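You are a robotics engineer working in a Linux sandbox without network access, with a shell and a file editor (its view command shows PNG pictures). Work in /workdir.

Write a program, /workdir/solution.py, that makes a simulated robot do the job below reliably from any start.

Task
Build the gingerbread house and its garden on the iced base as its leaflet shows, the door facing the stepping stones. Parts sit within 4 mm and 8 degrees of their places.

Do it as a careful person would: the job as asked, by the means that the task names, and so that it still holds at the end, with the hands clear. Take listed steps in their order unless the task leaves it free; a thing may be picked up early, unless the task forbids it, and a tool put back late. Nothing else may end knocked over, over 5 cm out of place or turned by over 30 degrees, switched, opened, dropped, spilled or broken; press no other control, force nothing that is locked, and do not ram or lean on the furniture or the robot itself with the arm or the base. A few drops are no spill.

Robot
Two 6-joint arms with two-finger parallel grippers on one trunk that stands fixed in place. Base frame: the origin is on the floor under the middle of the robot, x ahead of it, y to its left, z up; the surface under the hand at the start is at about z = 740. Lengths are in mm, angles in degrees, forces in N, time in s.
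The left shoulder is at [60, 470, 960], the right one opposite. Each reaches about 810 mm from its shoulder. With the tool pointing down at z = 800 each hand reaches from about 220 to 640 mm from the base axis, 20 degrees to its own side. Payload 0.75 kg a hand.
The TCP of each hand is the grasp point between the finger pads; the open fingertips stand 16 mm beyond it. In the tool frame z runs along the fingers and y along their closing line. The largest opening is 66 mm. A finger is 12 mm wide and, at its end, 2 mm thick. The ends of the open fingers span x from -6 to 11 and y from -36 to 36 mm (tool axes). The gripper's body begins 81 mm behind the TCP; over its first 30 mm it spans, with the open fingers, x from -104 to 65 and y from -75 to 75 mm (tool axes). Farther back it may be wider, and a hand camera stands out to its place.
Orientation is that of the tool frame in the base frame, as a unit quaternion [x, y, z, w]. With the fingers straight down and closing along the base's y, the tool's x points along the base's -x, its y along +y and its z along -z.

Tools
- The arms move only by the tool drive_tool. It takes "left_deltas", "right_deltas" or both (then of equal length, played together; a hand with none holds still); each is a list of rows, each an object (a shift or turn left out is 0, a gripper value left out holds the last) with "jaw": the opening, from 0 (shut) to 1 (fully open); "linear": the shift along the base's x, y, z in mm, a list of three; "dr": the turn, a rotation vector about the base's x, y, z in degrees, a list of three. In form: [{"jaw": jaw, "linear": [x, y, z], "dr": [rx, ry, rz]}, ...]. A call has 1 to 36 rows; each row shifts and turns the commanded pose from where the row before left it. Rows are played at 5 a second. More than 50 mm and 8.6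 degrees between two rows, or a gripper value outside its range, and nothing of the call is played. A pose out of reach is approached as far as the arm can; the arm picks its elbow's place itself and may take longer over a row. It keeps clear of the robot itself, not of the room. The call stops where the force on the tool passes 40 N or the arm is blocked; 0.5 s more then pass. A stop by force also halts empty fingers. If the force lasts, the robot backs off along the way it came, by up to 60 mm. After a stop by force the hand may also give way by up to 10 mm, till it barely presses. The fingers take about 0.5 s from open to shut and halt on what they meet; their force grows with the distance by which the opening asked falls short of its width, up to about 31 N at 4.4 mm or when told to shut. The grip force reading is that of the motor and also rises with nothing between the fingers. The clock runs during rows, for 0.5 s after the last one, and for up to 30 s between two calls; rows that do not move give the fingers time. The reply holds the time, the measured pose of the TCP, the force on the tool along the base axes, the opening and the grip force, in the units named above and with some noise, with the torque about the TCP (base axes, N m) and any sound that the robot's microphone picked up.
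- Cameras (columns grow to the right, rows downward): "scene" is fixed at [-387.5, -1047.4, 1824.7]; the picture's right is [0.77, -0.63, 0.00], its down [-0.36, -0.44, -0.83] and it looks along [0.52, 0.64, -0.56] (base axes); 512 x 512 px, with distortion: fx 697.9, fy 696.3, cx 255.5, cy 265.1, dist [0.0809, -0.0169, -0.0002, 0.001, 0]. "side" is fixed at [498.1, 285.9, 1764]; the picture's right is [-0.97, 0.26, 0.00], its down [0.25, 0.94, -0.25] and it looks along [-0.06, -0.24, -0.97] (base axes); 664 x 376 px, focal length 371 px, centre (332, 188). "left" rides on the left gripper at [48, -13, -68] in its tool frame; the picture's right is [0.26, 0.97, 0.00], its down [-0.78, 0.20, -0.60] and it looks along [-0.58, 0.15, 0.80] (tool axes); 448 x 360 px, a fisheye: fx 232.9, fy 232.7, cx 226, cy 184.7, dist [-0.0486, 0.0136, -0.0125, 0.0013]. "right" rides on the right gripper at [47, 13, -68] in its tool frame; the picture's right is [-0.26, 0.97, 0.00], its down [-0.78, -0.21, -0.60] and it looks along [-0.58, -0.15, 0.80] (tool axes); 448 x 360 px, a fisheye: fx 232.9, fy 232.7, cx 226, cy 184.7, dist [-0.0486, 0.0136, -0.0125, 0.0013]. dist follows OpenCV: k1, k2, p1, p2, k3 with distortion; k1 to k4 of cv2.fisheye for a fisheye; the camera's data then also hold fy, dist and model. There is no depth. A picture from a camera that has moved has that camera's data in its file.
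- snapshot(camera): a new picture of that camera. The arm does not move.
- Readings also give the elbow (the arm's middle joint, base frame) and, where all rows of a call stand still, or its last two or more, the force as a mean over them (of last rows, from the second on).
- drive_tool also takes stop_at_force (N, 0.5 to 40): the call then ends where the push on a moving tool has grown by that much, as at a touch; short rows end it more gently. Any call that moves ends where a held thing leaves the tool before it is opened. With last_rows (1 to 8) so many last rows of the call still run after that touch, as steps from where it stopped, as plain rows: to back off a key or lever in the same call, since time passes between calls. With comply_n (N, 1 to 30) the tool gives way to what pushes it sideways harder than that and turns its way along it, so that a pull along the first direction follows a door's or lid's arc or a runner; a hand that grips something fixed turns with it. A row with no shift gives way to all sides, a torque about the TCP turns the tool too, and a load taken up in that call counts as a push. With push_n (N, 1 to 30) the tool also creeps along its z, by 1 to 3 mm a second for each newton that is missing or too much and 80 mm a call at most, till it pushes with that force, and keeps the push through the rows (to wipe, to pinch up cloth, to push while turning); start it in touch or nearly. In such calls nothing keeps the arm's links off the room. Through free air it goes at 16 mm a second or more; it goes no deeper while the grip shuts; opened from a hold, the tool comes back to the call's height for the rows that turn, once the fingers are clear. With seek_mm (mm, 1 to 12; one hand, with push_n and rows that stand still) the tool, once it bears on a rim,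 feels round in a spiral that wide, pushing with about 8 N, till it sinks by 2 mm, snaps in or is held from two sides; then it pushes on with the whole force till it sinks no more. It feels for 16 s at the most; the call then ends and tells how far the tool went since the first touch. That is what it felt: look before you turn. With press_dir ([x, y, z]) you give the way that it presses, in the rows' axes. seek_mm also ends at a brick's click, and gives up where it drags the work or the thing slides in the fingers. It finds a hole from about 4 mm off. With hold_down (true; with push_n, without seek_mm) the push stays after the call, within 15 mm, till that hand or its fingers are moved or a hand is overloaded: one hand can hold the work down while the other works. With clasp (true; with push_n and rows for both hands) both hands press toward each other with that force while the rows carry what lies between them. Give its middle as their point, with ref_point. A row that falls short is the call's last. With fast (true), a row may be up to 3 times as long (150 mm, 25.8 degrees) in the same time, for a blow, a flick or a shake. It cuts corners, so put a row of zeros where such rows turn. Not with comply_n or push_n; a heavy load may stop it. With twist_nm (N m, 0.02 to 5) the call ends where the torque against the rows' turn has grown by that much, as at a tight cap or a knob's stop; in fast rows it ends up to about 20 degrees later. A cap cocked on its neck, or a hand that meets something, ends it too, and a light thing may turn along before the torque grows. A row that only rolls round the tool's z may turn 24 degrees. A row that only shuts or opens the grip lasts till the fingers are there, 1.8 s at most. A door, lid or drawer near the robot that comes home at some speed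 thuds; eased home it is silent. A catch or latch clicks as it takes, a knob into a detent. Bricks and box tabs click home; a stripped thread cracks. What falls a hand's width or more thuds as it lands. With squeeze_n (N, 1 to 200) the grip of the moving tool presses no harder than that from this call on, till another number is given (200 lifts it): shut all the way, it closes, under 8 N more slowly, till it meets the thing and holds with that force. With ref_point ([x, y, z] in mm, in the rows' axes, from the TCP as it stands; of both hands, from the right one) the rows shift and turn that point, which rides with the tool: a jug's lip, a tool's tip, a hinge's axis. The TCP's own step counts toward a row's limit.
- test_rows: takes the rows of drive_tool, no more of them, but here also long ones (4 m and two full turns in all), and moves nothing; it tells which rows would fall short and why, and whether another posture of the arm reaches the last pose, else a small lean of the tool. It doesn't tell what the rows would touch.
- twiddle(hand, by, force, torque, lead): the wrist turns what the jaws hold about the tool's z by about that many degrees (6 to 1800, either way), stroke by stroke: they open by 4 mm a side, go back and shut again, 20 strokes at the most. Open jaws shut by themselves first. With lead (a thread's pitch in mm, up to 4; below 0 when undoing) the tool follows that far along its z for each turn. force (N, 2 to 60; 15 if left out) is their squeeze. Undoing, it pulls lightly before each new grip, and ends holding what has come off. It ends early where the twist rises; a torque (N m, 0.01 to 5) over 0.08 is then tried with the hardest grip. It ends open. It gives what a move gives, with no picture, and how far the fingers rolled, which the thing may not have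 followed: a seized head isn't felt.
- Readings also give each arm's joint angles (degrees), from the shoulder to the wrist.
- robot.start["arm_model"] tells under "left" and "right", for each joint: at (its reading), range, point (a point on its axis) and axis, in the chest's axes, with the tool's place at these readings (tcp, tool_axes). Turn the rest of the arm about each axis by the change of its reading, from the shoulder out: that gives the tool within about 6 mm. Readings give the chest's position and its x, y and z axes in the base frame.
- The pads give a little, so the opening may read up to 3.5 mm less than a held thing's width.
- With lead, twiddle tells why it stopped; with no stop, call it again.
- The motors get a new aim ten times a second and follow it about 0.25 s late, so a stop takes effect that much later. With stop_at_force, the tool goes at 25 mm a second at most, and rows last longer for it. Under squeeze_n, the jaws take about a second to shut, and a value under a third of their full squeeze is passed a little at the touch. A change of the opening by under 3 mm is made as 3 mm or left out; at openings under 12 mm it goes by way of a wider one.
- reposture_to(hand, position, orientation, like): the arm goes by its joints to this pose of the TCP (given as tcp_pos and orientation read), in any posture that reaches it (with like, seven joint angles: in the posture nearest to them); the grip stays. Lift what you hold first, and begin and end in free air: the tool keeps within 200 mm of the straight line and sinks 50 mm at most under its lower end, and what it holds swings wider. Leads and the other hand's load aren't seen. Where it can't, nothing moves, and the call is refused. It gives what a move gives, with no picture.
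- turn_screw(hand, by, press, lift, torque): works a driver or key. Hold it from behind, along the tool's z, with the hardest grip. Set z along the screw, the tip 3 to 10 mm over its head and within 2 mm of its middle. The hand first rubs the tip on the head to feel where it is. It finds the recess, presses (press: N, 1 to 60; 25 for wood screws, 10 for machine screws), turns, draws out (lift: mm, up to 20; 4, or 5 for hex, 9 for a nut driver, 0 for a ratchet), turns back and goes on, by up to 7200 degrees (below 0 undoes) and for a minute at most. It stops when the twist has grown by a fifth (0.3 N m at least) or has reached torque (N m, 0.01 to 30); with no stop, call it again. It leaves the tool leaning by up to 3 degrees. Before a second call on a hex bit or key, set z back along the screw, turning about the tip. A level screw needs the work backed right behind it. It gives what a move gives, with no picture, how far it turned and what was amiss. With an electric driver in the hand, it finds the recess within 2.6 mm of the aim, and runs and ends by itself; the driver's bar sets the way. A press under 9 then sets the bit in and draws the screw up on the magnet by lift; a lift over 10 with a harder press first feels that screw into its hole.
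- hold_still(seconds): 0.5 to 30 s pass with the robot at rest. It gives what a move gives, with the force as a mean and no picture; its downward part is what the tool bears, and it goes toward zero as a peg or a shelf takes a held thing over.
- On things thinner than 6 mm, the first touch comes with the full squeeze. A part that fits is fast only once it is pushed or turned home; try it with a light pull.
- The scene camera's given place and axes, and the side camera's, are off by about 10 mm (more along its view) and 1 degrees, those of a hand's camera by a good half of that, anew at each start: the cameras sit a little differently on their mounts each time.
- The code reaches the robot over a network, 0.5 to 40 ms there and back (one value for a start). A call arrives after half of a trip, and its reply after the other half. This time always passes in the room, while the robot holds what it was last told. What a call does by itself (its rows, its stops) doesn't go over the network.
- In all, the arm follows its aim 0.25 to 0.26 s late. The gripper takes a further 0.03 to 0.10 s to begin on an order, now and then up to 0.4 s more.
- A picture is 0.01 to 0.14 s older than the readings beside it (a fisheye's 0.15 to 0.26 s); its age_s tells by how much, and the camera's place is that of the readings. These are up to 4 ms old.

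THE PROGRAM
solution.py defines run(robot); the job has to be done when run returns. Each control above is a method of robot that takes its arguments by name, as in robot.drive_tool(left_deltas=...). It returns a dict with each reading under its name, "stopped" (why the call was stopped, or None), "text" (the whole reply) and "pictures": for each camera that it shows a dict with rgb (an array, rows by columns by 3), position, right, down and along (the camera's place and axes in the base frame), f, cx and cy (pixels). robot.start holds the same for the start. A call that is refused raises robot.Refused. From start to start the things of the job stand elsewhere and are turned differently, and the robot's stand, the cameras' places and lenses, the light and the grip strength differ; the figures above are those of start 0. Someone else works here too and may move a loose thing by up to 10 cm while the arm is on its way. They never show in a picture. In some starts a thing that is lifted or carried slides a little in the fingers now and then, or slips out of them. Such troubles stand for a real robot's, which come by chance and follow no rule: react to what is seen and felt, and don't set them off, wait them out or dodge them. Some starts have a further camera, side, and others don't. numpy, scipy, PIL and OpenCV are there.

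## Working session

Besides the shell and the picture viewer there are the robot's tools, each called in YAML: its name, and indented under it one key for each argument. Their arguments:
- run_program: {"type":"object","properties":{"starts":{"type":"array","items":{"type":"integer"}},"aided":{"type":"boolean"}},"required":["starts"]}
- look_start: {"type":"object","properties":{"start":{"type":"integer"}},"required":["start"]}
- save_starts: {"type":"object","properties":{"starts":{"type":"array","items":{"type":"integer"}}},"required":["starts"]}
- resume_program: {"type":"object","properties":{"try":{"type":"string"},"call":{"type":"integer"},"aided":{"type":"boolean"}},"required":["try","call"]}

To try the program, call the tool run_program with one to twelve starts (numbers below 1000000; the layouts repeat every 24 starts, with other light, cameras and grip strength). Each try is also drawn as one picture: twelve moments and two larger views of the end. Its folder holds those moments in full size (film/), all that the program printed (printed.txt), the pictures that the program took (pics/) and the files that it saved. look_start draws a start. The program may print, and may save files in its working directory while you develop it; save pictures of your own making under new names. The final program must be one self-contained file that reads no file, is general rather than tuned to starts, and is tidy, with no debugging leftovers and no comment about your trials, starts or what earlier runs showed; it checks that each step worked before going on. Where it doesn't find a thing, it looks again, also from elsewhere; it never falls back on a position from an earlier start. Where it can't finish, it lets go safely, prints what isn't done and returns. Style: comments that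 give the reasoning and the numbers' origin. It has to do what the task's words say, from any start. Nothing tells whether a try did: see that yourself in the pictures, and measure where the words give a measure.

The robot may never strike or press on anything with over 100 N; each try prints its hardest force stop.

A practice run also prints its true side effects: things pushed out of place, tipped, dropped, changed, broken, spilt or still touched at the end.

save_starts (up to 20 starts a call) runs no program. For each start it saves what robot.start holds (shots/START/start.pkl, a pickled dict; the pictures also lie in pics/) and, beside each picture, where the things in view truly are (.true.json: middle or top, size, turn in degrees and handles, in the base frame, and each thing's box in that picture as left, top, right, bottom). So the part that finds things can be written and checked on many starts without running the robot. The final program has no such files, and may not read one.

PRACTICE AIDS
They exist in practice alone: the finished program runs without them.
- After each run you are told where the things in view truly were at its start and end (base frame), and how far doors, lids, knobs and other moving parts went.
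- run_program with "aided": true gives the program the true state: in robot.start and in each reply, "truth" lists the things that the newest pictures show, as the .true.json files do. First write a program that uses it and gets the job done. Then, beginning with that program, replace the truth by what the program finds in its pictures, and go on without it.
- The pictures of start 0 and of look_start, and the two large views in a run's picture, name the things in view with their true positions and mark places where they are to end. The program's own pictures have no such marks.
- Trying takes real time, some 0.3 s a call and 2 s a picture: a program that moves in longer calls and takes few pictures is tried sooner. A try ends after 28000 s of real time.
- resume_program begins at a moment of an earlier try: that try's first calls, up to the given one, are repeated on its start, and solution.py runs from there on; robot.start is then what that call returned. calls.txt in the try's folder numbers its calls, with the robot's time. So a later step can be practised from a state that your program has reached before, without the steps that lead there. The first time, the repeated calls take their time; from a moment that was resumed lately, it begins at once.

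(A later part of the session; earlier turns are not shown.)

```bash
cd /workdir; ls; wc -l src/*; cat build.py; cat src/k_plan.py
```

```text
build.py
note.txt
pics
runs
shots
solution.py
src
src_v1
src_v2
src_v3
src_v4
src_v5
src_v6
src_v7
src_v8
start0
tmp
   130 src/a_maths.py
    72 src/b_kin.py
   207 src/c_shapes.py
   163 src/d_edges.py
   383 src/e_vision.py
   176 src/f_arm.py
   211 src/g_bench.py
    58 src/h_calibrate.py
   311 src/i_survey.py
    92 src/j_grasps.py
   423 src/k_plan.py
   333 src/l_handle.py
   283 src/m_build.py
  2842 total
import glob,sys
parts=sorted(glob.glob('/workdir/src/*.py'))
src=''.join(open(p).read() for p in parts)
open('/workdir/tmp/lib.py','w').write(src)
if len(sys.argv)>1:
    extra=''.join(open(f).read() for f in sys.argv[1:] if f!='final')
    open('/workdir/solution.py','w').write(src+extra)


# ---------------------------------------------------------------------------------------------
# Planning: which hand takes a part and how, and where the holders must stand for that
# ---------------------------------------------------------------------------------------------
# Costs are in rough units of risk; an endless cost means that it cannot be done.

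BACK = 42.0   # the hand comes and goes along its fingers from this far
HAND_OVER, RELAY = 6.0, 9.0
# The heights over its seat at which a part can catch on something: the rim of a slot or hole,
# the walls' top and the ends of the two notches, the footed tree's tips and the end of its slit,
# the stem's pin. A roof and the candy stick are just laid on.
GATES = {kind: [SLOT_DEPTH] for kind in RESTS}
GATES.update({'window gable': [51, 27.7, 23], 'door gable': [51, 27.7, 23],
              'pointed tree': [58, 29], 'stem': [HOLE_DEPTH], 'lollipop': [HOLE_DEPTH, 10],
              'cap': [8], 'roof': [], 'candy stick': []})
ENTRY = {kind: max(gates, default=5) for kind, gates in GATES.items()}
FOOT = {'wall': 54, 'footed tree': 15, 'fence': 25}   # half the length that goes into a slot
# What rests on a part of each kind.
BEARS = {'wall': ('window gable', 'door gable'), 'window gable': ('roof',), 'door gable': ('roof',),
         'roof': ('candy stick',), 'footed tree': ('pointed tree',), 'stem': ('cap',)}


def entry_tilt(kind):
    """The tilt that lifts one end of a plate's foot 8 mm over the other; 0 if it has no foot."""
    return np.degrees(np.arcsin(4 / FOOT.get(kind, np.inf)))


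def strain(arm, tools, rise=25.0, flattest=65.0, back=BACK):
    """The cost of working at tool poses, by how near the joints come to their limits."""
    costs = np.full(tools.shape[:-2], np.inf)
    steep = angle_between(tools[..., :3, 2], -Z) < flattest   # or the wrist would touch the table
    tools = tools[steep]
    slack = np.min([arm.slack(poses) for poses in
                    (tools, tools @ shift(z=-back), raised(tools, rise))], axis=0)
    # Within a few degrees of a limit, a joint's order cannot lead it by its sag and friction.
    near = 7 * np.exp(-np.abs(slack) / 12) + 6 * np.exp(-np.abs(slack) / 3)
    costs[steep] = np.where(slack > 0, near + 2 + 2 * tools[:, 2, 2], np.inf)
    return costs


def crowding(tools, widths, things, clearance=gap_to, least=0.3):
    """The cost of working at tool poses, by how near the slightly opened hand comes to things.

    Fingertips may all but touch what a part lies on. Farther back the hand is less well known
    and swings wider, so it keeps up to 8 mm more, also on its way in and out.
    """
    body = np.vstack([BODY + [0, 0, -back, 8] for back in (0, 25, 50)])
    fingers = hand_balls(widths + 7)[..., :-len(BODY), :]
    fingers[..., 3] += np.clip(0.14 * (TIP_Z - 12 - fingers[..., 2]), 0, 7)
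    balls = np.concatenate([carried(tools, fingers), carried(tools, body)], -2)
    gaps = clearance(balls, things) if len(tools) else np.zeros(0)
    return np.where(gaps > least, 4 * np.exp(-gaps / 2.5), np.inf)


def laying_costs(kind):
    """For each grasp: nothing if the part can be laid on the table with it, else a high cost."""
    def unable(rest):
        tools = GRASPS[kind].around(rest)
        lowest = carried(tools, hand_balls(GRASPS[kind].widths[:, None] + 7)) @ [0, 0, 1, -1]
        return ~((tools[..., 2, 2] < -0.62) & (lowest.min(-1) > -0.5)).any(1)

    costs = 30.0 * unable(RESTS[kind][0]) + unseen(kind, inverse(GRASPS[kind].tools), 0.25).clip(0, 8)
    # A stem may have to be stood up before it can be taken from above, as a narrow seat needs.
    return costs + 12 * unable(RESTS[kind][-1]) * (kind == 'stem')


LAYING = {kind: laying_costs(kind) for kind in RESTS}


def best_pass(held, width, grasps, costs, able=True):
    """The cheapest grasp for the other hand that keeps clear of a hand at `held` on the part."""
    tools = grasps.around(shift())
    able = able & (angle_between(tools[..., :3, 2], held[:3, 2]) > 55)
    costs = np.where(able, costs[:, None], np.inf)
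    giver = carried(held, hand_balls(width + 16))
    giver[-len(BODY):, 3] += 8
    order = np.argsort(costs, axis=None)[:min(np.isfinite(costs).sum(), 600)]
    for batch in np.array_split(order, len(order) // 40 + 1) if len(order) else []:
        rows, columns = np.unravel_index(batch, costs.shape)
        takers = carried(tools[rows, columns], hand_balls(grasps.widths[rows] + 16))
        gaps = ball_gaps(takers, giver)
        total = np.where(gaps > 3.5, costs[rows, columns] + 4 * np.exp(-gaps / 5), np.inf)
        for best in np.argsort(total)[:np.isfinite(total).sum()]:
            tool = tools[rows[best], columns[best]]
            backed = np.array([takers[best] - BACK * tool[:, 2], takers[best] + BACK * held[:, 2]])
            if ball_gaps(backed, giver).min() > 14:   # the gap opens as either hand backs off
                return total[best], tool, grasps.widths[rows[best]]
    return np.inf, None, None


def swept(holder, step):
    """Points on a holder's rim all along a shift."""
    x, y = SOLIDS[holder.kind][0].size[:2]
    rim = along(np.array([(x, -y), (x, y), (-x, y), (-x, -y), (x, -y)]), 12)[0]
    rim = np.vstack([rim, np.transpose(grid((-x, x), (-y, y)))])
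    rim = apply(holder.pose, np.insert(rim, 2, 3, axis=1))
    return rim + np.linspace(0, 1, int(norm(step) / 12) + 2)[:, None, None] * step


class Planner(Surveyor):
    def __init__(self, robot):
        super().__init__(robot)
        self.seatings = self.ways_to_seat()

    @staticmethod
    def ways_to_seat():
        """For each part of the leaflet: its grasps, in the base's frame, that the rest leaves free."""
        built, seatings = [Thing('base', shift())], []
        for kind, seat in PARTS:
            grasps = GRASPS[kind]
            tools = grasps.around(seat)
            rows, columns = np.nonzero(tools[..., 2, 2] < -0.55)
            costs = crowding(tools[rows, columns], grasps.widths[rows], built) + grasps.costs[rows]
            costs += unseen(kind, inverse(grasps.tools[rows]), 0.25)
            keep = np.flatnonzero(costs < costs.min() + 4)
            keep = np.random.default_rng(0).permutation(keep)[:220]   # a sample tells enough
            seatings.append((rows[keep], tools[rows, columns][keep], costs[keep]))
            built.append(Thing(kind, seat))
        return seatings

    def built(self):
        """The parts that are built in, in the leaflet's order."""
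        return sorted((thing for thing in self.things if thing.seat is not None),
                      key=lambda thing: [kind for kind, _ in PARTS].index(thing.kind))

    def empty(self, seat):
        return all(norm((seat - thing.seat)[:3, 3]) > 1 for thing in self.built())

    def todo(self):
        return [(kind, seat) for kind, seat in PARTS if self.empty(seat)]

    def loose(self, kind):
        return [thing for thing in self.standing() if thing.kind == kind and thing.seat is None]

    def effort(self, arm, tools, widths, but, rise=25.0, held=False):
        """The cost for an arm to work at tool poses among all standing things but one.

        A part that is held already may have slid, and is allowed more than a plan is: if the
        fingertips land first, it drops the last 2 mm.
        """
        costs = strain(arm, tools, rise, *((73.0, BACK / 2) if held else (64.0, BACK)))
        able = np.isfinite(costs)
        if able.any():
            forearms = carried(arm.links(arm.solve(tools[able]))[2], FOREARM_BALLS)
            costs[able] += np.where(self.clearance(forearms, self.standing(but)) > 10, 0, np.inf)
            costs[able] += crowding(tools[able], np.broadcast_to(widths, able.shape)[able],
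                                    self.standing(but), self.clearance, -2.0 if held else 0.3)
        return costs

    def offers(self, arm, kind, pose, but=None, rise=25.0, extra=0.0):
        """The costs, by grasp and symmetry, for an arm to hold a part at a pose."""
        grasps = GRASPS[kind]
        costs = np.outer(grasps.costs + extra, np.ones(len(SYMMETRY[kind])))
        rows = np.isfinite(costs[:, 0])
        costs[rows] += self.effort(arm, grasps.around(pose)[rows], grasps.widths[rows, None], but,
                                   rise)
        return costs

    def seat_costs(self, kind, seat):
        """For each arm, the cost of seating a part with each grasp, and of tilting it for that."""
        pose, extra = self.base.pose @ seat, unseen(kind, inverse(GRASPS[kind].tools), 0.25)
        costs = {}
        for arm in self.arms:
            offers = self.offers(arm, kind, pose, None, ENTRY[kind] + 25, extra)
            if kind in FOOT:
                able = np.where(np.isfinite(offers).any(1), -GRASPS[kind].costs, np.inf)
                tilted = raised(pose, 9) @ turn(1, entry_tilt(kind) * np.array([-1, 1]))
                offers += 0.5 * np.min([self.offers(arm, kind, each, None, 16, able).clip(0, 12)
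                                        for each in tilted], axis=0)
            costs[arm] = offers.min(1)
        return costs

    def plan_pick(self, things, seat_costs):
        """The cheapest way to get one of these parts on its way: (thing, arm, grasp, width)."""
        best = (np.inf, None)
        for thing, arm in itertools.product(things, self.arms):
            grasps, costs = GRASPS[thing.kind], self.offers(arm, thing.kind, thing.pose, thing)
            tools = grasps.around(shift())[np.arange(len(costs)), costs.argmin(1)]
            costs, passed = costs.min(1), seat_costs[self.other(arm)]
            least = min(each.min() for each in seat_costs.values())
            totals = costs + np.minimum(seat_costs[arm], least + 25 + LAYING[thing.kind])
            for row in np.argsort(costs)[:160] if thing.kind in PLATES else []:
                if costs[row] + HAND_OVER + passed.min() >= min(totals.min(), best[0]):
                    break
                totals[row] = min(totals[row], costs[row] + HAND_OVER
                                  + best_pass(tools[row], grasps.widths[row], grasps, passed)[0])
            totals += self.whim(len(totals))
            row = totals.argmin()
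            if totals[row] < best[0]:
                best = totals[row], (thing, arm, tools[row], grasps.widths[row])
        return best[1]

    def plan_seating(self, arm, pose):
        """The cost of putting the load down at a pose, and the like pose that suits its hold best."""
        poses = pose @ SYMMETRY[arm.load.kind]
        tools = poses @ inverse(arm.hold)
        costs = self.effort(arm, tools, arm.width, None, ENTRY[arm.load.kind] + 15, True)
        if norm(pose[:3, 3] - arm.load.pose[:3, 3]) < 80:   # so near, it had best not turn much
            costs += angle_between(poses[:, :3, :2].sum(-1), arm.load.pose[:3, :2].sum(-1)) / 10
        return costs.min(), poses[costs.argmin()]

    def plan_entry(self, arm, pose):
        """The poses by which the load goes down into its seat: for each stage a list of them.

        A slot leaves 0.6 mm of play to each side, no more than the arm scatters. So a plate goes
        in with one corner first, which needs a true aim only across the slot. It then slides up
        to the slot's end and is set level, guided by the slot.
        """
        if arm.load.kind in FALL:   # if it or a finger bore on the roofs, it would prise them apart
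            poses = shift(z=span(-0.5, 3, 0.5)) @ pose
            room = gap_to(carried(poses @ inverse(arm.hold), hand_balls(arm.gap)), self.standing())
            return [[poses[np.argmax(room >= min(1.5, room[-1]))]]]
        foot = FOOT.get(arm.load.kind)
        stages = [[raised(pose, gate - 4)] for gate in GATES[arm.load.kind]]
        if foot:
            shares = np.array([0, 0.5, -0.5, 1, -1])
            corners, tilts = np.sign(shares) * foot, turn(1, shares * entry_tilt(arm.load.kind))
            inside, at_end = (stages[0][0] @ shift(corners + shares * gap) @ tilts @ shift(-corners)
                              for gap in (-2.5, 2))
            costs = self.effort(arm, inside @ inverse(arm.hold), arm.width, None, 16, True)
            best = np.argmin(costs - 6 * np.abs(shares))
            stages = [[inside[best]], [at_end[best], stages[0][0] @ shift(2 * shares[best])]]
        return stages + [[raised(pose, -2)]]

    def plan_pass(self, arm, seat_costs, taker_only=False):
        """The other hand's grasp on the load: one that seats it, or else lets it be passed back."""
        grasps, held, taker = GRASPS[arm.load.kind], inverse(arm.hold), self.other(arm)
        able = True
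        if taker_only:   # the load stays where it is
            tools = grasps.around(arm.load.pose) @ shift(z=[0, -BACK - 15])[:, None, None]
            able = (taker.slack(tools) > 0).all(0)
            able[able] = (self.room_to_meet(arm.balls(), taker.balls(taker.solve(tools[:, able]), 22))
                          > -10).all(0)
        _, tool, width = best_pass(held, arm.width, grasps, seat_costs[taker], able)
        costs = grasps.costs.copy()
        for _ in range(40 if tool is None else 0):
            _, tool, width = best_pass(held, arm.width, grasps, costs, able)
            if tool is None or best_pass(tool, width, grasps, seat_costs[arm])[1] is not None:
                break
            like = angle_between(grasps.around(shift())[..., :3, 2], tool[:3, 2]).min(1) < 5
            costs[like] = np.inf
        if tool is None:
            raise Trouble(f'the {arm.load.kind} cannot be passed on')
        return tool, width

    def room_to_meet(self, giving, taking):
        """What a taker's balls have to spare from the room, and either forearm from the other arm."""
        forearm = slice(-len(FOREARM_BALLS), None)
        return np.min([self.clearance(taking, self.standing()) - self.ROOMY - 5,
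                       ball_gaps(taking[..., forearm, :], giving) - self.ALOOF,
                       ball_gaps(taking, giving[forearm]) - self.ALOOF], axis=0)

    def plan_meeting(self, arm, grasp, width):
        """Where a hand holds its load out for the other's grasp: low, and not over the house."""
        taker = self.other(arm)
        x, y, z, bearing, tilt, roll = grid((270, 350, 430, 510), span(-180, 180, 90), (880, 940),
                                            span(15, 105, 30), (30, 50, 70, 90), span(0, 330, 30))
        gives = shift(x, y, z) @ aim(arm.sign * bearing, tilt, roll)
        takes = gives @ arm.hold @ grasp
        slack = np.min([each.slack(poses @ shift(z=-back)) for back in (0, BACK + 15)
                        for each, poses in ((arm, gives), (taker, takes))], axis=0)
        costs = 7 * np.exp(-slack / 12) + (z - 880) / 60
        costs += 3 * (self.base.distance(np.c_[x, y, 0 * z + TABLE + 9], 30) < 30)
        costs += np.abs(arm.solve(gives) - arm.q).max(1) / 90 + self.whim(len(gives))
        for i in np.argsort(np.where(slack > 3, costs, np.inf))[:min((slack > 3).sum(), 400)]:
            backs = shift(z=[0, -BACK - 15, -BACK - 40])
            giving = arm.balls(arm.solve(gives[i] @ backs), OPEN)
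            taking = taker.balls(taker.solve(takes[i] @ backs), OPEN)
            if (self.clearance(giving, self.standing()).min() > self.ROOMY + 5
                    and self.room_to_meet(giving[0], taking).min() > 0):
                return gives[i]
        raise Trouble('the hands have nowhere to meet')

    def free_places(self, thing, arm, takers=(), lane=None):
        """Costs and poses at which a part can lie, off the lane in which a holder is to be drawn.

        Those come first that are handy for this arm and for one that is to take it up again.
        """
        things = self.standing(thing)
        rests = [moved(rest, -apply(rest, thing.middle) * [1, 1, 0]) for rest in RESTS[thing.kind]]
        x, y = grid(span(210, 700, 25), span(self.right_end + 30, self.left_end - 30, 25))
        spots = np.c_[x, y, 0 * x + TABLE + 8]
        spots = spots[np.all([other.distance(spots) > 35 for other in things], axis=0)]
        far = np.min([norm(spots - each.shoulder) for each in takers or [arm]], axis=0)
        order = np.abs(np.maximum(far, norm(spots - arm.shoulder)) - 520) + 30 * self.whim(len(far))
        for spot, rest in itertools.product(spots[np.argsort(order)], rests):
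            poses = flat(*spot[:2], span(0, 340, 20)) @ rest
            balls = carried(poses, PART_BALLS[thing.kind])
            x, y = balls[..., 0], balls[..., 1]
            inside = ((x > 205) & (y > self.right_end + 30) & (y < self.left_end - 20)).all(1)
            for pose in poses[inside & (gap_to(balls, things) > 24)]:
                if lane is None or Thing(thing.kind, pose).distance(lane, 30).min() > 26:
                    # Close by the robot, the arm has to shun its trunk.
                    yield 30 * (rest is not rests[0]) + max(280 - spot[0], 0) / 20, pose

    def plan_put_down(self, arm, seat_costs=None, lane=None):
        """A free place for the load. If costs are given, it is one from where the load can be taken
        to its seat, or failing that, from where it can be laid down anew.
        """
        kind, aims = arm.load.kind, [{}]
        if seat_costs:
            aims = [{each: costs for each, costs in seat_costs.items() if np.isfinite(costs).any()},
                    dict.fromkeys(self.arms, LAYING[kind])]
        # If the load has slid far into the hand, it has to fall the last bit.
        for fall, takers in itertools.product((0, 5, 12, 25, 45), aims):
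            offers = []
            for extra, pose in itertools.islice(self.free_places(arm.load, arm, takers, lane), 1500):
                cost, pose = self.plan_seating(arm, raised(pose, fall))
                pose = raised(pose, -fall)
                if np.isfinite(cost) and takers:
                    cost += min(self.offers(each, kind, pose, extra=costs).min()
                                for each, costs in takers.items())
                offers += [(cost + extra, pose)] * bool(np.isfinite(cost))
                if len(offers) > 60:
                    break
            if offers:
                return min(offers, key=lambda offer: offer[0])[1]
        raise Trouble(f'no free place for the {kind}')

    def clearing_costs(self, thing, lane):
        """For each arm, the cost of getting a part out of a lane with each grasp."""
        costs = {}
        for arm in self.arms:
            places = itertools.islice(self.free_places(thing, arm, lane=lane), 0, 120, 4)
            able = any(np.isfinite(self.offers(arm, thing.kind, pose, thing)).any() for _, pose in places)
            costs[arm] = LAYING[thing.kind] + 20 * (not able)
        return costs

    def rack_places(self, kind):
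        """Poses in the rack's slots that are free for a plate."""
        room = 90 - SOLIDS[kind][0].size[0]
        poses = self.rack.pose @ flat(*grid(RACK_SLOTS, np.linspace(-room, room, 3)), 90, RACK_FLOOR)
        return poses[gap_to(carried(poses, PART_BALLS[kind]), self.riders(self.rack)) > 5]

    def riders(self, holder):
        """The things that stand in or lie on a holder."""
        return [thing for thing in self.standing(holder) if thing.kind in RESTS
                and holder.distance(np.r_[thing.centre[:2], TABLE + 9][None], 1)[0] <= 0
                and thing.centre[2] > TABLE + 18]

    def in_the_way(self, holder, step, others):
        """The things that a holder would come too near on a shift."""
        rim, hits = swept(holder, step), []
        for thing in others:
            gaps = thing.distance(np.vstack([rim, rim + 11 * Z]), 30).min(1)
            if gaps.min() < (min(14.0, gaps[0] - 1.5) if thing.kind not in RESTS else 22.0):
                hits.append(thing)
        return hits

    def plan_site(self, holder, costs_at, keep_off=()):
        """The best shift for a holder. Loose parts in its way count against it."""
        x, y = grid(span(-300, 60, 20), span(-160, 160, 20))
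        steps = np.c_[x, y, 0 * x]
        others = self.standing(holder, *self.riders(holder)) + list(keep_off)
        near, right, _ = swept(holder, 0 * Z)[0].min(0)
        # It stays clear of the robot's platform, of the table's end and of the work on the left.
        steps = steps[(x >= min(205 - near, 0)) & (y >= min(self.right_end - right, 0))
                      & (y <= max(self.left_end - 110 - holder.centre[1], 0))]
        hits = [self.in_the_way(holder, step, others) if norm(step) else [] for step in steps]
        able = [i for i, hit in enumerate(hits) if all(thing.kind in RESTS for thing in hit)]
        costs = costs_at(shift(*steps[able].T) @ holder.pose) + [
            RELAY * len(hits[i]) + norm(steps[i]) / 40 + 5 * (norm(steps[i]) > 0) for i in able]
        return steps[able[costs.argmin()]]

    def rack_costs(self):
        """Gives the cost, for poses of the rack, of taking its plates out. Any miss costs 100."""
        ways = []
        for thing in self.riders(self.rack):
            costs = np.repeat(GRASPS[thing.kind].costs, len(SYMMETRY[thing.kind]))
            tools = GRASPS[thing.kind].around(thing.pose).reshape(-1, 4, 4)
            widths = np.repeat(GRASPS[thing.kind].widths, len(SYMMETRY[thing.kind]))
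            steep = tools[:, 2, 2] < -0.6
            costs = costs[steep] + crowding(tools[steep], widths[steep], [self.rack])
            ways.append(inverse(self.rack.pose) @ tools[steep][costs < costs.min() + 1.5])
        return lambda poses: sum((np.minimum(strain(self.arms[0], poses[:, None] @ tools).min(1), 100)
                                  for tools in ways), np.zeros(len(poses)))

    def base_costs(self):
        """Gives the cost, for poses of the base, of building the rest. Any miss costs 100."""
        jobs, left = [], {kind: itertools.cycle(self.loose(kind) or [None]) for kind in RESTS}
        for (kind, seat), seating in zip(PARTS, self.seatings):
            if self.empty(seat):
                thing = next(left[kind])
                picks = [strain(arm, GRASPS[kind].around(thing.pose)).min(1) if thing else
                         np.zeros(len(GRASPS[kind].costs)) for arm in self.arms]
                detour = min(np.min(picks), 7) + (HAND_OVER if kind in PLATES else RELAY + 6)
                jobs.append((ENTRY[kind] + 25, seating, np.minimum(picks, detour)))

        def costs_at(poses):
            total = np.zeros(len(poses))
            for rise, (rows, tools, costs), picks in jobs:
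                tools = poses[:, None] @ tools
                room = self.clearance(carried(tools, BODY[[0, 6, 9, 12]]), []) > 8
                total += np.min([np.where(room, strain(arm, tools, rise) + costs + pick[rows], 100)
                                 for arm, pick in zip(self.arms, picks)], axis=(0, 2)).clip(0, 100)
            return total
        return costs_at

    def plan_drag(self, holder, step):
        """The arm, and the pose in a free slot, with which to drag a holder by a step."""
        slots = SLOTS if holder is self.base else [(x, 0, 8.2, 186) for x in RACK_SLOTS]
        top = SOLIDS[holder.kind][-1].half[-1, 1]
        tools = []
        for x, y, length, width in slots:
            reach = max(length, width) / 2 - 13
            place, tilt, roll = grid(np.linspace(-reach, reach, int(reach / 5) + 1),
                                     span(-45, 45, 15), (0, 180))
            tools.append(flat(x, y, 90 * (width > length), top) @ shift(place) @ aim(0, tilt, roll))
        tools = holder.pose @ np.vstack(tools)
        # Pulled off its middle, a holder swings round; pushed from behind, it swerves.
        lever = (tools[:, :3, 3] - holder.centre) @ np.transpose([unit(step), np.cross(Z, unit(step))])
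        costs = np.abs(lever[:, 1]) / 6 + np.maximum(-lever[:, 0], 0) / 12
        tools, others = tools @ fingertips(), self.standing(holder)
        costs += crowding(raised(tools, -3), np.zeros(len(tools)), others, self.clearance)
        costs += crowding(moved(tools, step), np.zeros(len(tools)),
                          self.standing(holder, *self.riders(holder)), self.clearance)
        costs = np.array([costs + strain(arm, tools) + strain(arm, moved(tools, step + 25 * unit(step)))
                          + self.whim(len(tools)) for arm in self.arms])
        if not np.isfinite(costs.min()):
            raise Trouble(f'no slot of the {holder.kind} is in reach')
        side, best = np.unravel_index(costs.argmin(), costs.shape)
        return self.arms[side], tools[best]
```

```bash
cd /workdir; cat src/l_handle.py
```

```text
# ---------------------------------------------------------------------------------------------
# Handling
# ---------------------------------------------------------------------------------------------

class Handler(Planner):
    """Single actions. Each checks its outcome and raises Trouble if that is not as meant."""

    def opening(self, tool, width, things):
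        """The widest handy opening that keeps the fingers off the neighbours."""
        gaps = np.minimum(width + np.array([26, 20, 15, 11, 7]), OPEN)
        room = self.clearance(carried(tool, hand_balls(gaps)), things)
        return gaps[np.argmax(room >= min(room[-1] - 0.5, 5))]

    def close_on(self, arm, thing, grasp, width):
        """Go in along the fingers, in steps too short to harm what they may land on, and shut them."""
        tool, gap, giver = thing.pose @ grasp, arm.gap, self.other(arm)
        shared = giver.load is thing
        for back, pace, within in ((BACK - 6, 10, 2.5), (25, 8, 4), (14, 8, 1.8), (0, 5, 1.4)):
            goal = tool @ shift(z=-back)
            arm.glide(goal, pace)
            arm.settle(goal, within)
            blocked = (inverse(goal) @ arm.pose)[2, 3] < -4.5
            if blocked:
                break
        if shared and not blocked:
            giver.grip(0, min(SQUEEZE[thing.kind], EASED))
        if blocked or not arm.shut_on(thing.kind, width):
            arm.grip(gap)
            if shared:
                giver.grip(0, SQUEEZE[thing.kind])
            arm.glide(tool @ shift(z=-BACK))
            thing.lost = not shared
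            raise Trouble(f'the {thing.kind} was missed')
        arm.load, arm.hold, arm.grasp, arm.width = thing, inverse(grasp), grasp, width
        thing.seat, arm.faults = None, 0

    def let_go(self, arm, gap=None):
        """Take the tension out of the arm, open, and back off along the fingers."""
        gap = gap or self.opening(arm.pose, arm.width, self.standing())
        arm.follow(arm.q[None], free=False)
        arm.load = None
        arm.grip(gap)
        arm.glide(arm.pose @ shift(z=-BACK - 8), 7)

    def lift(self, arm):
        """Raise a load by 24 mm: straight up, or if it lay, on a slant that shuns what is built."""
        ways = 24 * np.vstack([Z, Z + 0.6 * turn(2, span(0, 330, 30))[:, :3, 0]])
        steps = np.multiply.outer([0.4, 1], np.c_[ways, np.zeros(len(ways))])
        balls = arm.balls()[:-len(FOREARM_BALLS)] + steps[:, :, None]
        room = np.minimum(gap_to(balls, self.built()).min(0), 10)
        best = 0 if arm.load.pose[2, 2] > 0.7 else np.argmax(room > room.max() - 1.5)
        arm.glide(moved(arm.pose, ways[best]), 6)

    def pick(self, thing, arm, grasp, width, trust):
        """Take a part up, unless a last look speaks against its pose and that is not trusted."""
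        tool = thing.pose @ grasp
        self.travel(arm, tool @ shift(z=-BACK), self.opening(tool, width, self.standing(thing)))
        leaning = upright(thing.kind, thing.pose)
        fit = self.refit(thing.kind, thing.pose, [self.snap(arm)], [thing], [1 if leaning else 0.5])
        if fit.share > 0.4 and misfit(thing, fit.pose)[0] < (14 if leaning else 5):
            thing.pose = fit.pose
        elif fit.count > 15 and not trust:
            return False
        self.close_on(arm, thing, grasp, width)
        self.lift(arm)
        self.gauge(arm, [self.snap(arm)])
        return True

    def gauge(self, arm, views):
        """Measure how the load sits in the hand; returns whether it was made out."""
        pose = (self.find_lollipop if arm.load.kind == 'lollipop' else self.find_load)(arm, views)
        if pose is not None:
            arm.hold, arm.load.pose = inverse(arm.pose) @ pose, pose
        return pose is not None

    def find_load(self, arm, views):
        """A load can slide and turn between the pads."""
        kind, pads, fits = arm.load.kind, shift(TIP_X, 0, 8), []
        slip = difference(pads, arm.hold @ arm.grasp @ pads)
        spread = np.array([2, 1, 2, 3, 4, 3])
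        if kind in ('candy stick', 'stem') or kind in PLATES and arm.width < 8:
            # Its faces lie flush with the pads, whatever earlier pictures have made of it.
            slip, spread = slip * [1, 0, 1, 0, 1, 0], np.array([2, 0.8, 2, 0.9, 3, 0.9])
        guess = arm.pose @ pads @ nudge(slip) @ inverse(arm.grasp @ pads)

        def fit(guess, loose):
            fit = Fit(kind, guess, views, spread * [loose, 1, loose, 1, loose, 1], self.standing(),
                      arm.pose @ pads)
            between = apply(arm.pose @ pads, np.outer((-6, 0, 6), Z))
            fit.match *= fit.thing.distance(between).min() < 4   # else the fingers would be empty
            return fit

        for loose in (1, 2, 4, 8):
            fits.append(fit(guess, loose))
            if fits[-1].match > (0.65 if loose < 4 else 0.4):
                break
        best = max(fits, key=lambda fit: fit.match - 0.04 * fits.index(fit))
        if best.match < 0.55 and len(views) > 1:   # it may be too far off for a fit to get there
            x, z, angle = grid(span(-18, 18, 2), span(-18, 18, 2), span(-32, 32, 4))
            guesses = arm.pose @ pads @ shift(x, 0, z) @ turn(1, angle) @ inverse(arm.grasp @ pads)
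            scores = agreements(kind, guesses, best.sights, 2)
            for _ in range(4):
                top = scores.argmax()
                scores[np.hypot(x - x[top], z - z[top]) + np.abs(angle - angle[top]) / 3 < 7] = 0
                best = max(best, fit(guesses[top], 1), key=lambda fit: fit.match)
        return best.pose if best.match > 0.4 else None

    def find_lollipop(self, arm, views):
        """Its ball rolls any way between the pads. The first view, the hand's own, places the ball;
        it takes a second one to tell how far the stick leans toward that camera.
        """
        if unseen('lollipop', arm.hold):
            return None
        ball = Fit('lollipop', arm.load.pose, views[:1], [1.5, 1, 1.5, 0.01, 0.01, 0.01],
                   self.standing(), moved(arm.pose, (arm.load.pose - arm.pose)[:3, 3]),
                   {'glaze': EDGES['lollipop']['orange']})
        pose, scores = find_stick(views, ball.pose)
        return pose if ball.match > 0.4 and scores.sum() > 0.13 * len(views) else None

    def hand_over(self, giver, seat_costs):
        taker, thing = self.other(giver), giver.load
        grasp, width = self.plan_pass(giver, seat_costs)
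        self.travel(giver, self.plan_meeting(giver, grasp, width))
        views, bound = [self.snap(giver)], taker.solve(thing.pose @ grasp)

        def wish(ways, q):
            return across(giver.pose, 0)(ways, q) + np.abs(q - bound).max(1) / 45

        with contextlib.suppress(Trouble):
            views.append(self.look(thing.centre, [taker], (170, 220, 280, 350), wish, [thing], False))
        self.gauge(giver, views)
        grasp, width = self.plan_pass(giver, seat_costs, taker_only=True)
        self.travel(taker, thing.pose @ grasp @ shift(z=-BACK - 15), width + 16, shoo=False)
        self.close_on(taker, thing, grasp, width)
        self.let_go(giver, giver.width + 16)
        taker.check_load()

    def put_down(self, arm, pose):
        """Set the load down on the table or in the rack. If the fingers get there first, it falls
        the last bit.
        """
        def tool(height):
            tool = pose @ inverse(arm.hold)
            lowest = np.min(carried(tool, hand_balls(arm.gap)) @ [0, 0, 1, -1])
            return raised(tool, height + max(TABLE - lowest, 0))

        thing = arm.load
        self.travel(arm, tool(25))
        views = [self.snap(arm)]
        self.gauge(arm, views)
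        if apart(arm.pose, tool(25)) > 70:
            raise Trouble(f'the {thing.kind} has shifted in the hand')
        if upright(thing.kind, pose):   # feel for the slot, farther to its sides each time
            rack = self.fit('rack', self.rack.pose, views, [self.rack], 0.5).pose
            for pose in rack @ inverse(self.rack.pose) @ pose @ shift(y=[0, 1, -1, 2, -2, 3, -3]):
                arm.glide(tool(15), 4)
                arm.settle(tool(15), 1.2)
                arm.glide(tool(6), 3, free=False)
                if (arm.pose - tool(6))[2, 3] < 2.6:
                    break
            else:
                raise Trouble(f'the {thing.kind} does not go into the rack')
        arm.glide(tool(5), 6)
        arm.glide(tool(-1.5), 3, free=False)
        self.let_go(arm)
        thing.pose = pose

    def put_away(self, arm):
        """A step toward a free hand. A plate held by its faces cannot be laid flat: it is racked."""
        kind = arm.load.kind
        if kind not in PLATES or arm.width > 8:
            return self.put_down(arm, self.plan_put_down(arm))
        places = self.rack_places(kind)
        cost, pose = min((self.plan_seating(arm, place) for place in places),
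                         key=lambda offer: offer[0] + self.whim())
        if np.isfinite(cost):
            return self.put_down(arm, pose)
        return self.hand_over(arm, {each: np.min([self.offers(each, kind, place).min(1)
                                                  for place in places], axis=0) for each in self.arms})

    def sight_base(self, views):
        """Follow the base if it has moved; then take each view's own error out by it."""
        loads = [arm.load for arm in self.arms if arm.load]
        fit = self.fit('base', self.base.pose, views, [self.base])
        if fit.match < 0.4 and fit.count > 30 + 40 * self.setbacks:   # a glimpse may mislead
            raise Trouble('the base is no longer where it was')
        if fit.match > 0.4 and fit.count > 30:
            self.place_base(flat(*fit.pose[:2, 3], yaw_of(fit.pose), self.base.pose[2, 3]))
        for view in views:
            fit = Fit('base', self.base.pose, [view], [0.7, 0.7, 0.7, 0.15, 0.15, 0.15],
                      self.standing(self.base) + loads)
            view.pose = self.base.pose @ inverse(fit.pose) @ view.pose

    def watch(self, arm, watchers, seat=None):
        """Bring the base's pose and the load's up to date; returns whether the load was made out.

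        After a catch at a seat, also see that what the load is to rest on still stands.
        """
        views = [self.snap(each) for each in watchers]
        self.sight_base(views)
        for thing in self.bearers(arm.load.kind, seat) if seat is not None else ():
            fit = self.refit(thing.kind, thing.pose, views, [thing], [1])
            if fit.count > 60 and fit.match > 0.5 and misfit(thing, fit.pose)[1] > 9:
                raise Trouble(f'the {thing.kind} has been knocked')
        return self.gauge(arm, views)

    def lower(self, arm, seat, watchers, catches):
        """One try at bringing the load down into its seat. Where it catches, it bears only with
        what 4 mm of the soft arm give, some 3 N, and the pictures show that it has stayed behind.
        """
        # The pictures may mislead by some tenths of a millimetre: the aim spirals outward.
        load, stray = arm.load, np.sqrt(catches) * turn(2, 137.5 * catches)[:3, 0]
        stray *= 0.55 if load.kind == 'lollipop' else 0.35
        stages = [inverse(self.base.pose) @ np.array(poses)
                  for poses in self.plan_entry(arm, moved(self.base.pose @ seat, stray))]
        feet = load.middle + np.outer([1, -1], FOOT.get(load.kind, 0) * X)
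        feet -= load.size[2] * Z * bool(GATES[load.kind])

        def tool(place, height=0):
            return raised(self.base.pose @ place, height) @ inverse(arm.hold)

        # A move down through free air tells the friction for the last bit, which goes the same way.
        arm.glide(tool(stages[0][0], 16), 5)
        arm.glide(tool(stages[0][0], 7), 4)
        arm.settle(tool(stages[0][0], 7), 1.3)
        for places in stages:
            if np.isinf(crowding(tool(seat)[None], arm.width, self.standing(), self.clearance, -2.5)):
                return False   # the load has turned in the hand, which would now brush something
            for place in places:
                arm.glide(tool(place), 5 if ENTRY[load.kind] > 20 else 3, free=False)
            vital = load.kind in PLATES or load.kind == 'lollipop' and places is stages[0]
            if not self.watch(arm, watchers) and vital:
                return False
            heights, aims = (apply(each, feet)[:, 2] for each in (load.pose, self.base.pose @ place))
            behind = (heights - aims)[aims < aims.min() + 1].max()
            if not -8 < behind < (4.5 if places is stages[-1] else 2.4):
                return False
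            if load.kind == 'lollipop' and misfit(load, self.base.pose @ seat)[1] > 10:
                return False   # its end has landed beside the hole, and the ball has rolled
        aside = norm((load.centre - apply(self.base.pose @ seat, load.middle))[:2])
        return (aside < (min(1.6 + 0.4 * catches, 3) if load.kind == 'roof' else 3)   # it has no guide
                and misfit(load, self.base.pose @ seat)[1] < (10 if load.kind in ('cap', 'lollipop') else 6))

    def seat(self, arm, seat):
        """Build the load in at its seat on the base, and return pictures of it.

        If the load turns out to sit wrong in the hand for that, it is kept and there are none.
        """
        thing, helper, entry = arm.load, self.other(arm), ENTRY[arm.load.kind]
        hover = entry + 13
        arm.faults += 1

        def suits(most=180.0):
            nonlocal seat
            cost, pose = self.plan_seating(arm, self.base.pose @ seat)
            seat = inverse(self.base.pose) @ pose
            return (np.isfinite(cost + unseen(thing.kind, arm.hold))
                    and norm(difference(thing.pose, pose)[3:]) <= most)

        def tool(height):
            return raised(self.base.pose @ seat @ inverse(arm.hold), height)

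        # First from above all that is built, in case the base was moved meanwhile.
        suits()
        top = max(each.centre[2] + 50 for each in [self.base, *self.riders(self.base)])
        self.travel(arm, arm.lifted(tool(0), max(top - (self.base.pose @ seat)[2, 3], entry + 25)))
        seen = self.watch(arm, [arm])
        if not suits() or thing.kind == 'lollipop' and not seen:
            return []
        self.travel(arm, tool(hover))
        tilted = self.base.pose @ seat @ turn(1, entry_tilt(thing.kind) * np.array([-1, 0, 1]))
        arm.claim = arm.solve(np.array([*tilted @ inverse(arm.hold), tool(0) @ shift(z=-BACK)]))
        target = apply(self.base.pose @ seat, PART_BALLS[thing.kind][:, :3]) + entry * Z
        wish = across(tool(0))
        if thing.kind == 'roof':
            wish = from_side(tool(0)[:3] @ arm.hold[:, 2], 0.1)
        elif thing.kind == 'lollipop':   # from low down, and crosswise to the hand's own camera
            wish = across(turn(2, heading((tool(0) @ arm.mount)[:3, 3] - target[0])), 0.45, 0.2)
        watchers = [arm]
        try:
            with contextlib.suppress(Trouble):
                watchers.append(self.post(target, [helper], wish=wish, but=[thing], shoo=False))
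            for catches in range(12):
                seen = self.watch(arm, watchers, seat if catches else None)
                if not suits(25) or thing.kind == 'lollipop' and not seen:
                    return []
                if self.lower(arm, seat, watchers, catches):
                    self.let_go(arm)
                    thing.seat, thing.pose = seat, self.base.pose @ seat
                    return [self.snap(each) for each in watchers]
                arm.glide(raised(arm.pose, hover - (arm.pose - tool(0))[2, 3]), 5, free=False)
                arm.anchor()
            arm.faults += 1
            raise Trouble(f'the {thing.kind} does not go in')
        finally:
            arm.claim = None

    def bearers(self, kind, seat):
        """The built-in parts on which a part at this seat rests."""
        return [thing for thing in self.built()
                if kind in BEARS.get(thing.kind, ()) and norm((thing.seat - seat)[:2, 3]) < 62]

    def drag(self, holder, step):
        """Wedge the shut fingertips into a free slot and draw the holder along with them."""
        arm, tool = self.plan_drag(holder, step)
        self.travel(arm, tool @ shift(z=-BACK), 0)
        fit = self.fit(holder.kind, holder.pose, [self.snap(arm)], [holder], 0.5)
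        if fit.match < 0.3:
            raise Trouble(f'the {holder.kind} is no longer where it was')
        tool = fit.pose @ inverse(holder.pose) @ tool
        arm.glide(raised(tool, 9))
        arm.settle(raised(tool, 9), 1.2)
        arm.glide(raised(tool, -9), 4, free=False)   # the tips wedge some 5 mm deep, under about 5 N
        start, lead = arm.pose, np.zeros(3)
        shares = [*np.linspace(0, 1, int(norm(step) / 20) + 2)[1:], 1, 1]
        try:
            for share in shares if start[2, 3] < tool[2, 3] - 1 else ():
                goal = moved(tool, share * step)
                arm.play([arm.order_for(arm.solve(raised(moved(goal, lead), -12)))], lag=90)
                # The soft arm trails by some 25 mm; the order leads it by as much.
                lead = np.clip(lead + 0.5 * (goal - arm.pose)[:3, 3] * [1, 1, 0], -40, 40)
        except Trouble:   # it has jammed; the rest of the way is planned anew
            self.idle += 3
        self.shift_holder(holder, moved(holder.pose, (arm.pose - start)[:3, 3] * [1, 1, 0]))
        arm.anchor()
        arm.glide(raised(arm.pose, 30), 6)

    def shift_holder(self, holder, pose):
        for thing in self.riders(holder):
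            thing.pose = pose @ inverse(holder.pose) @ thing.pose
        holder.pose = pose
```

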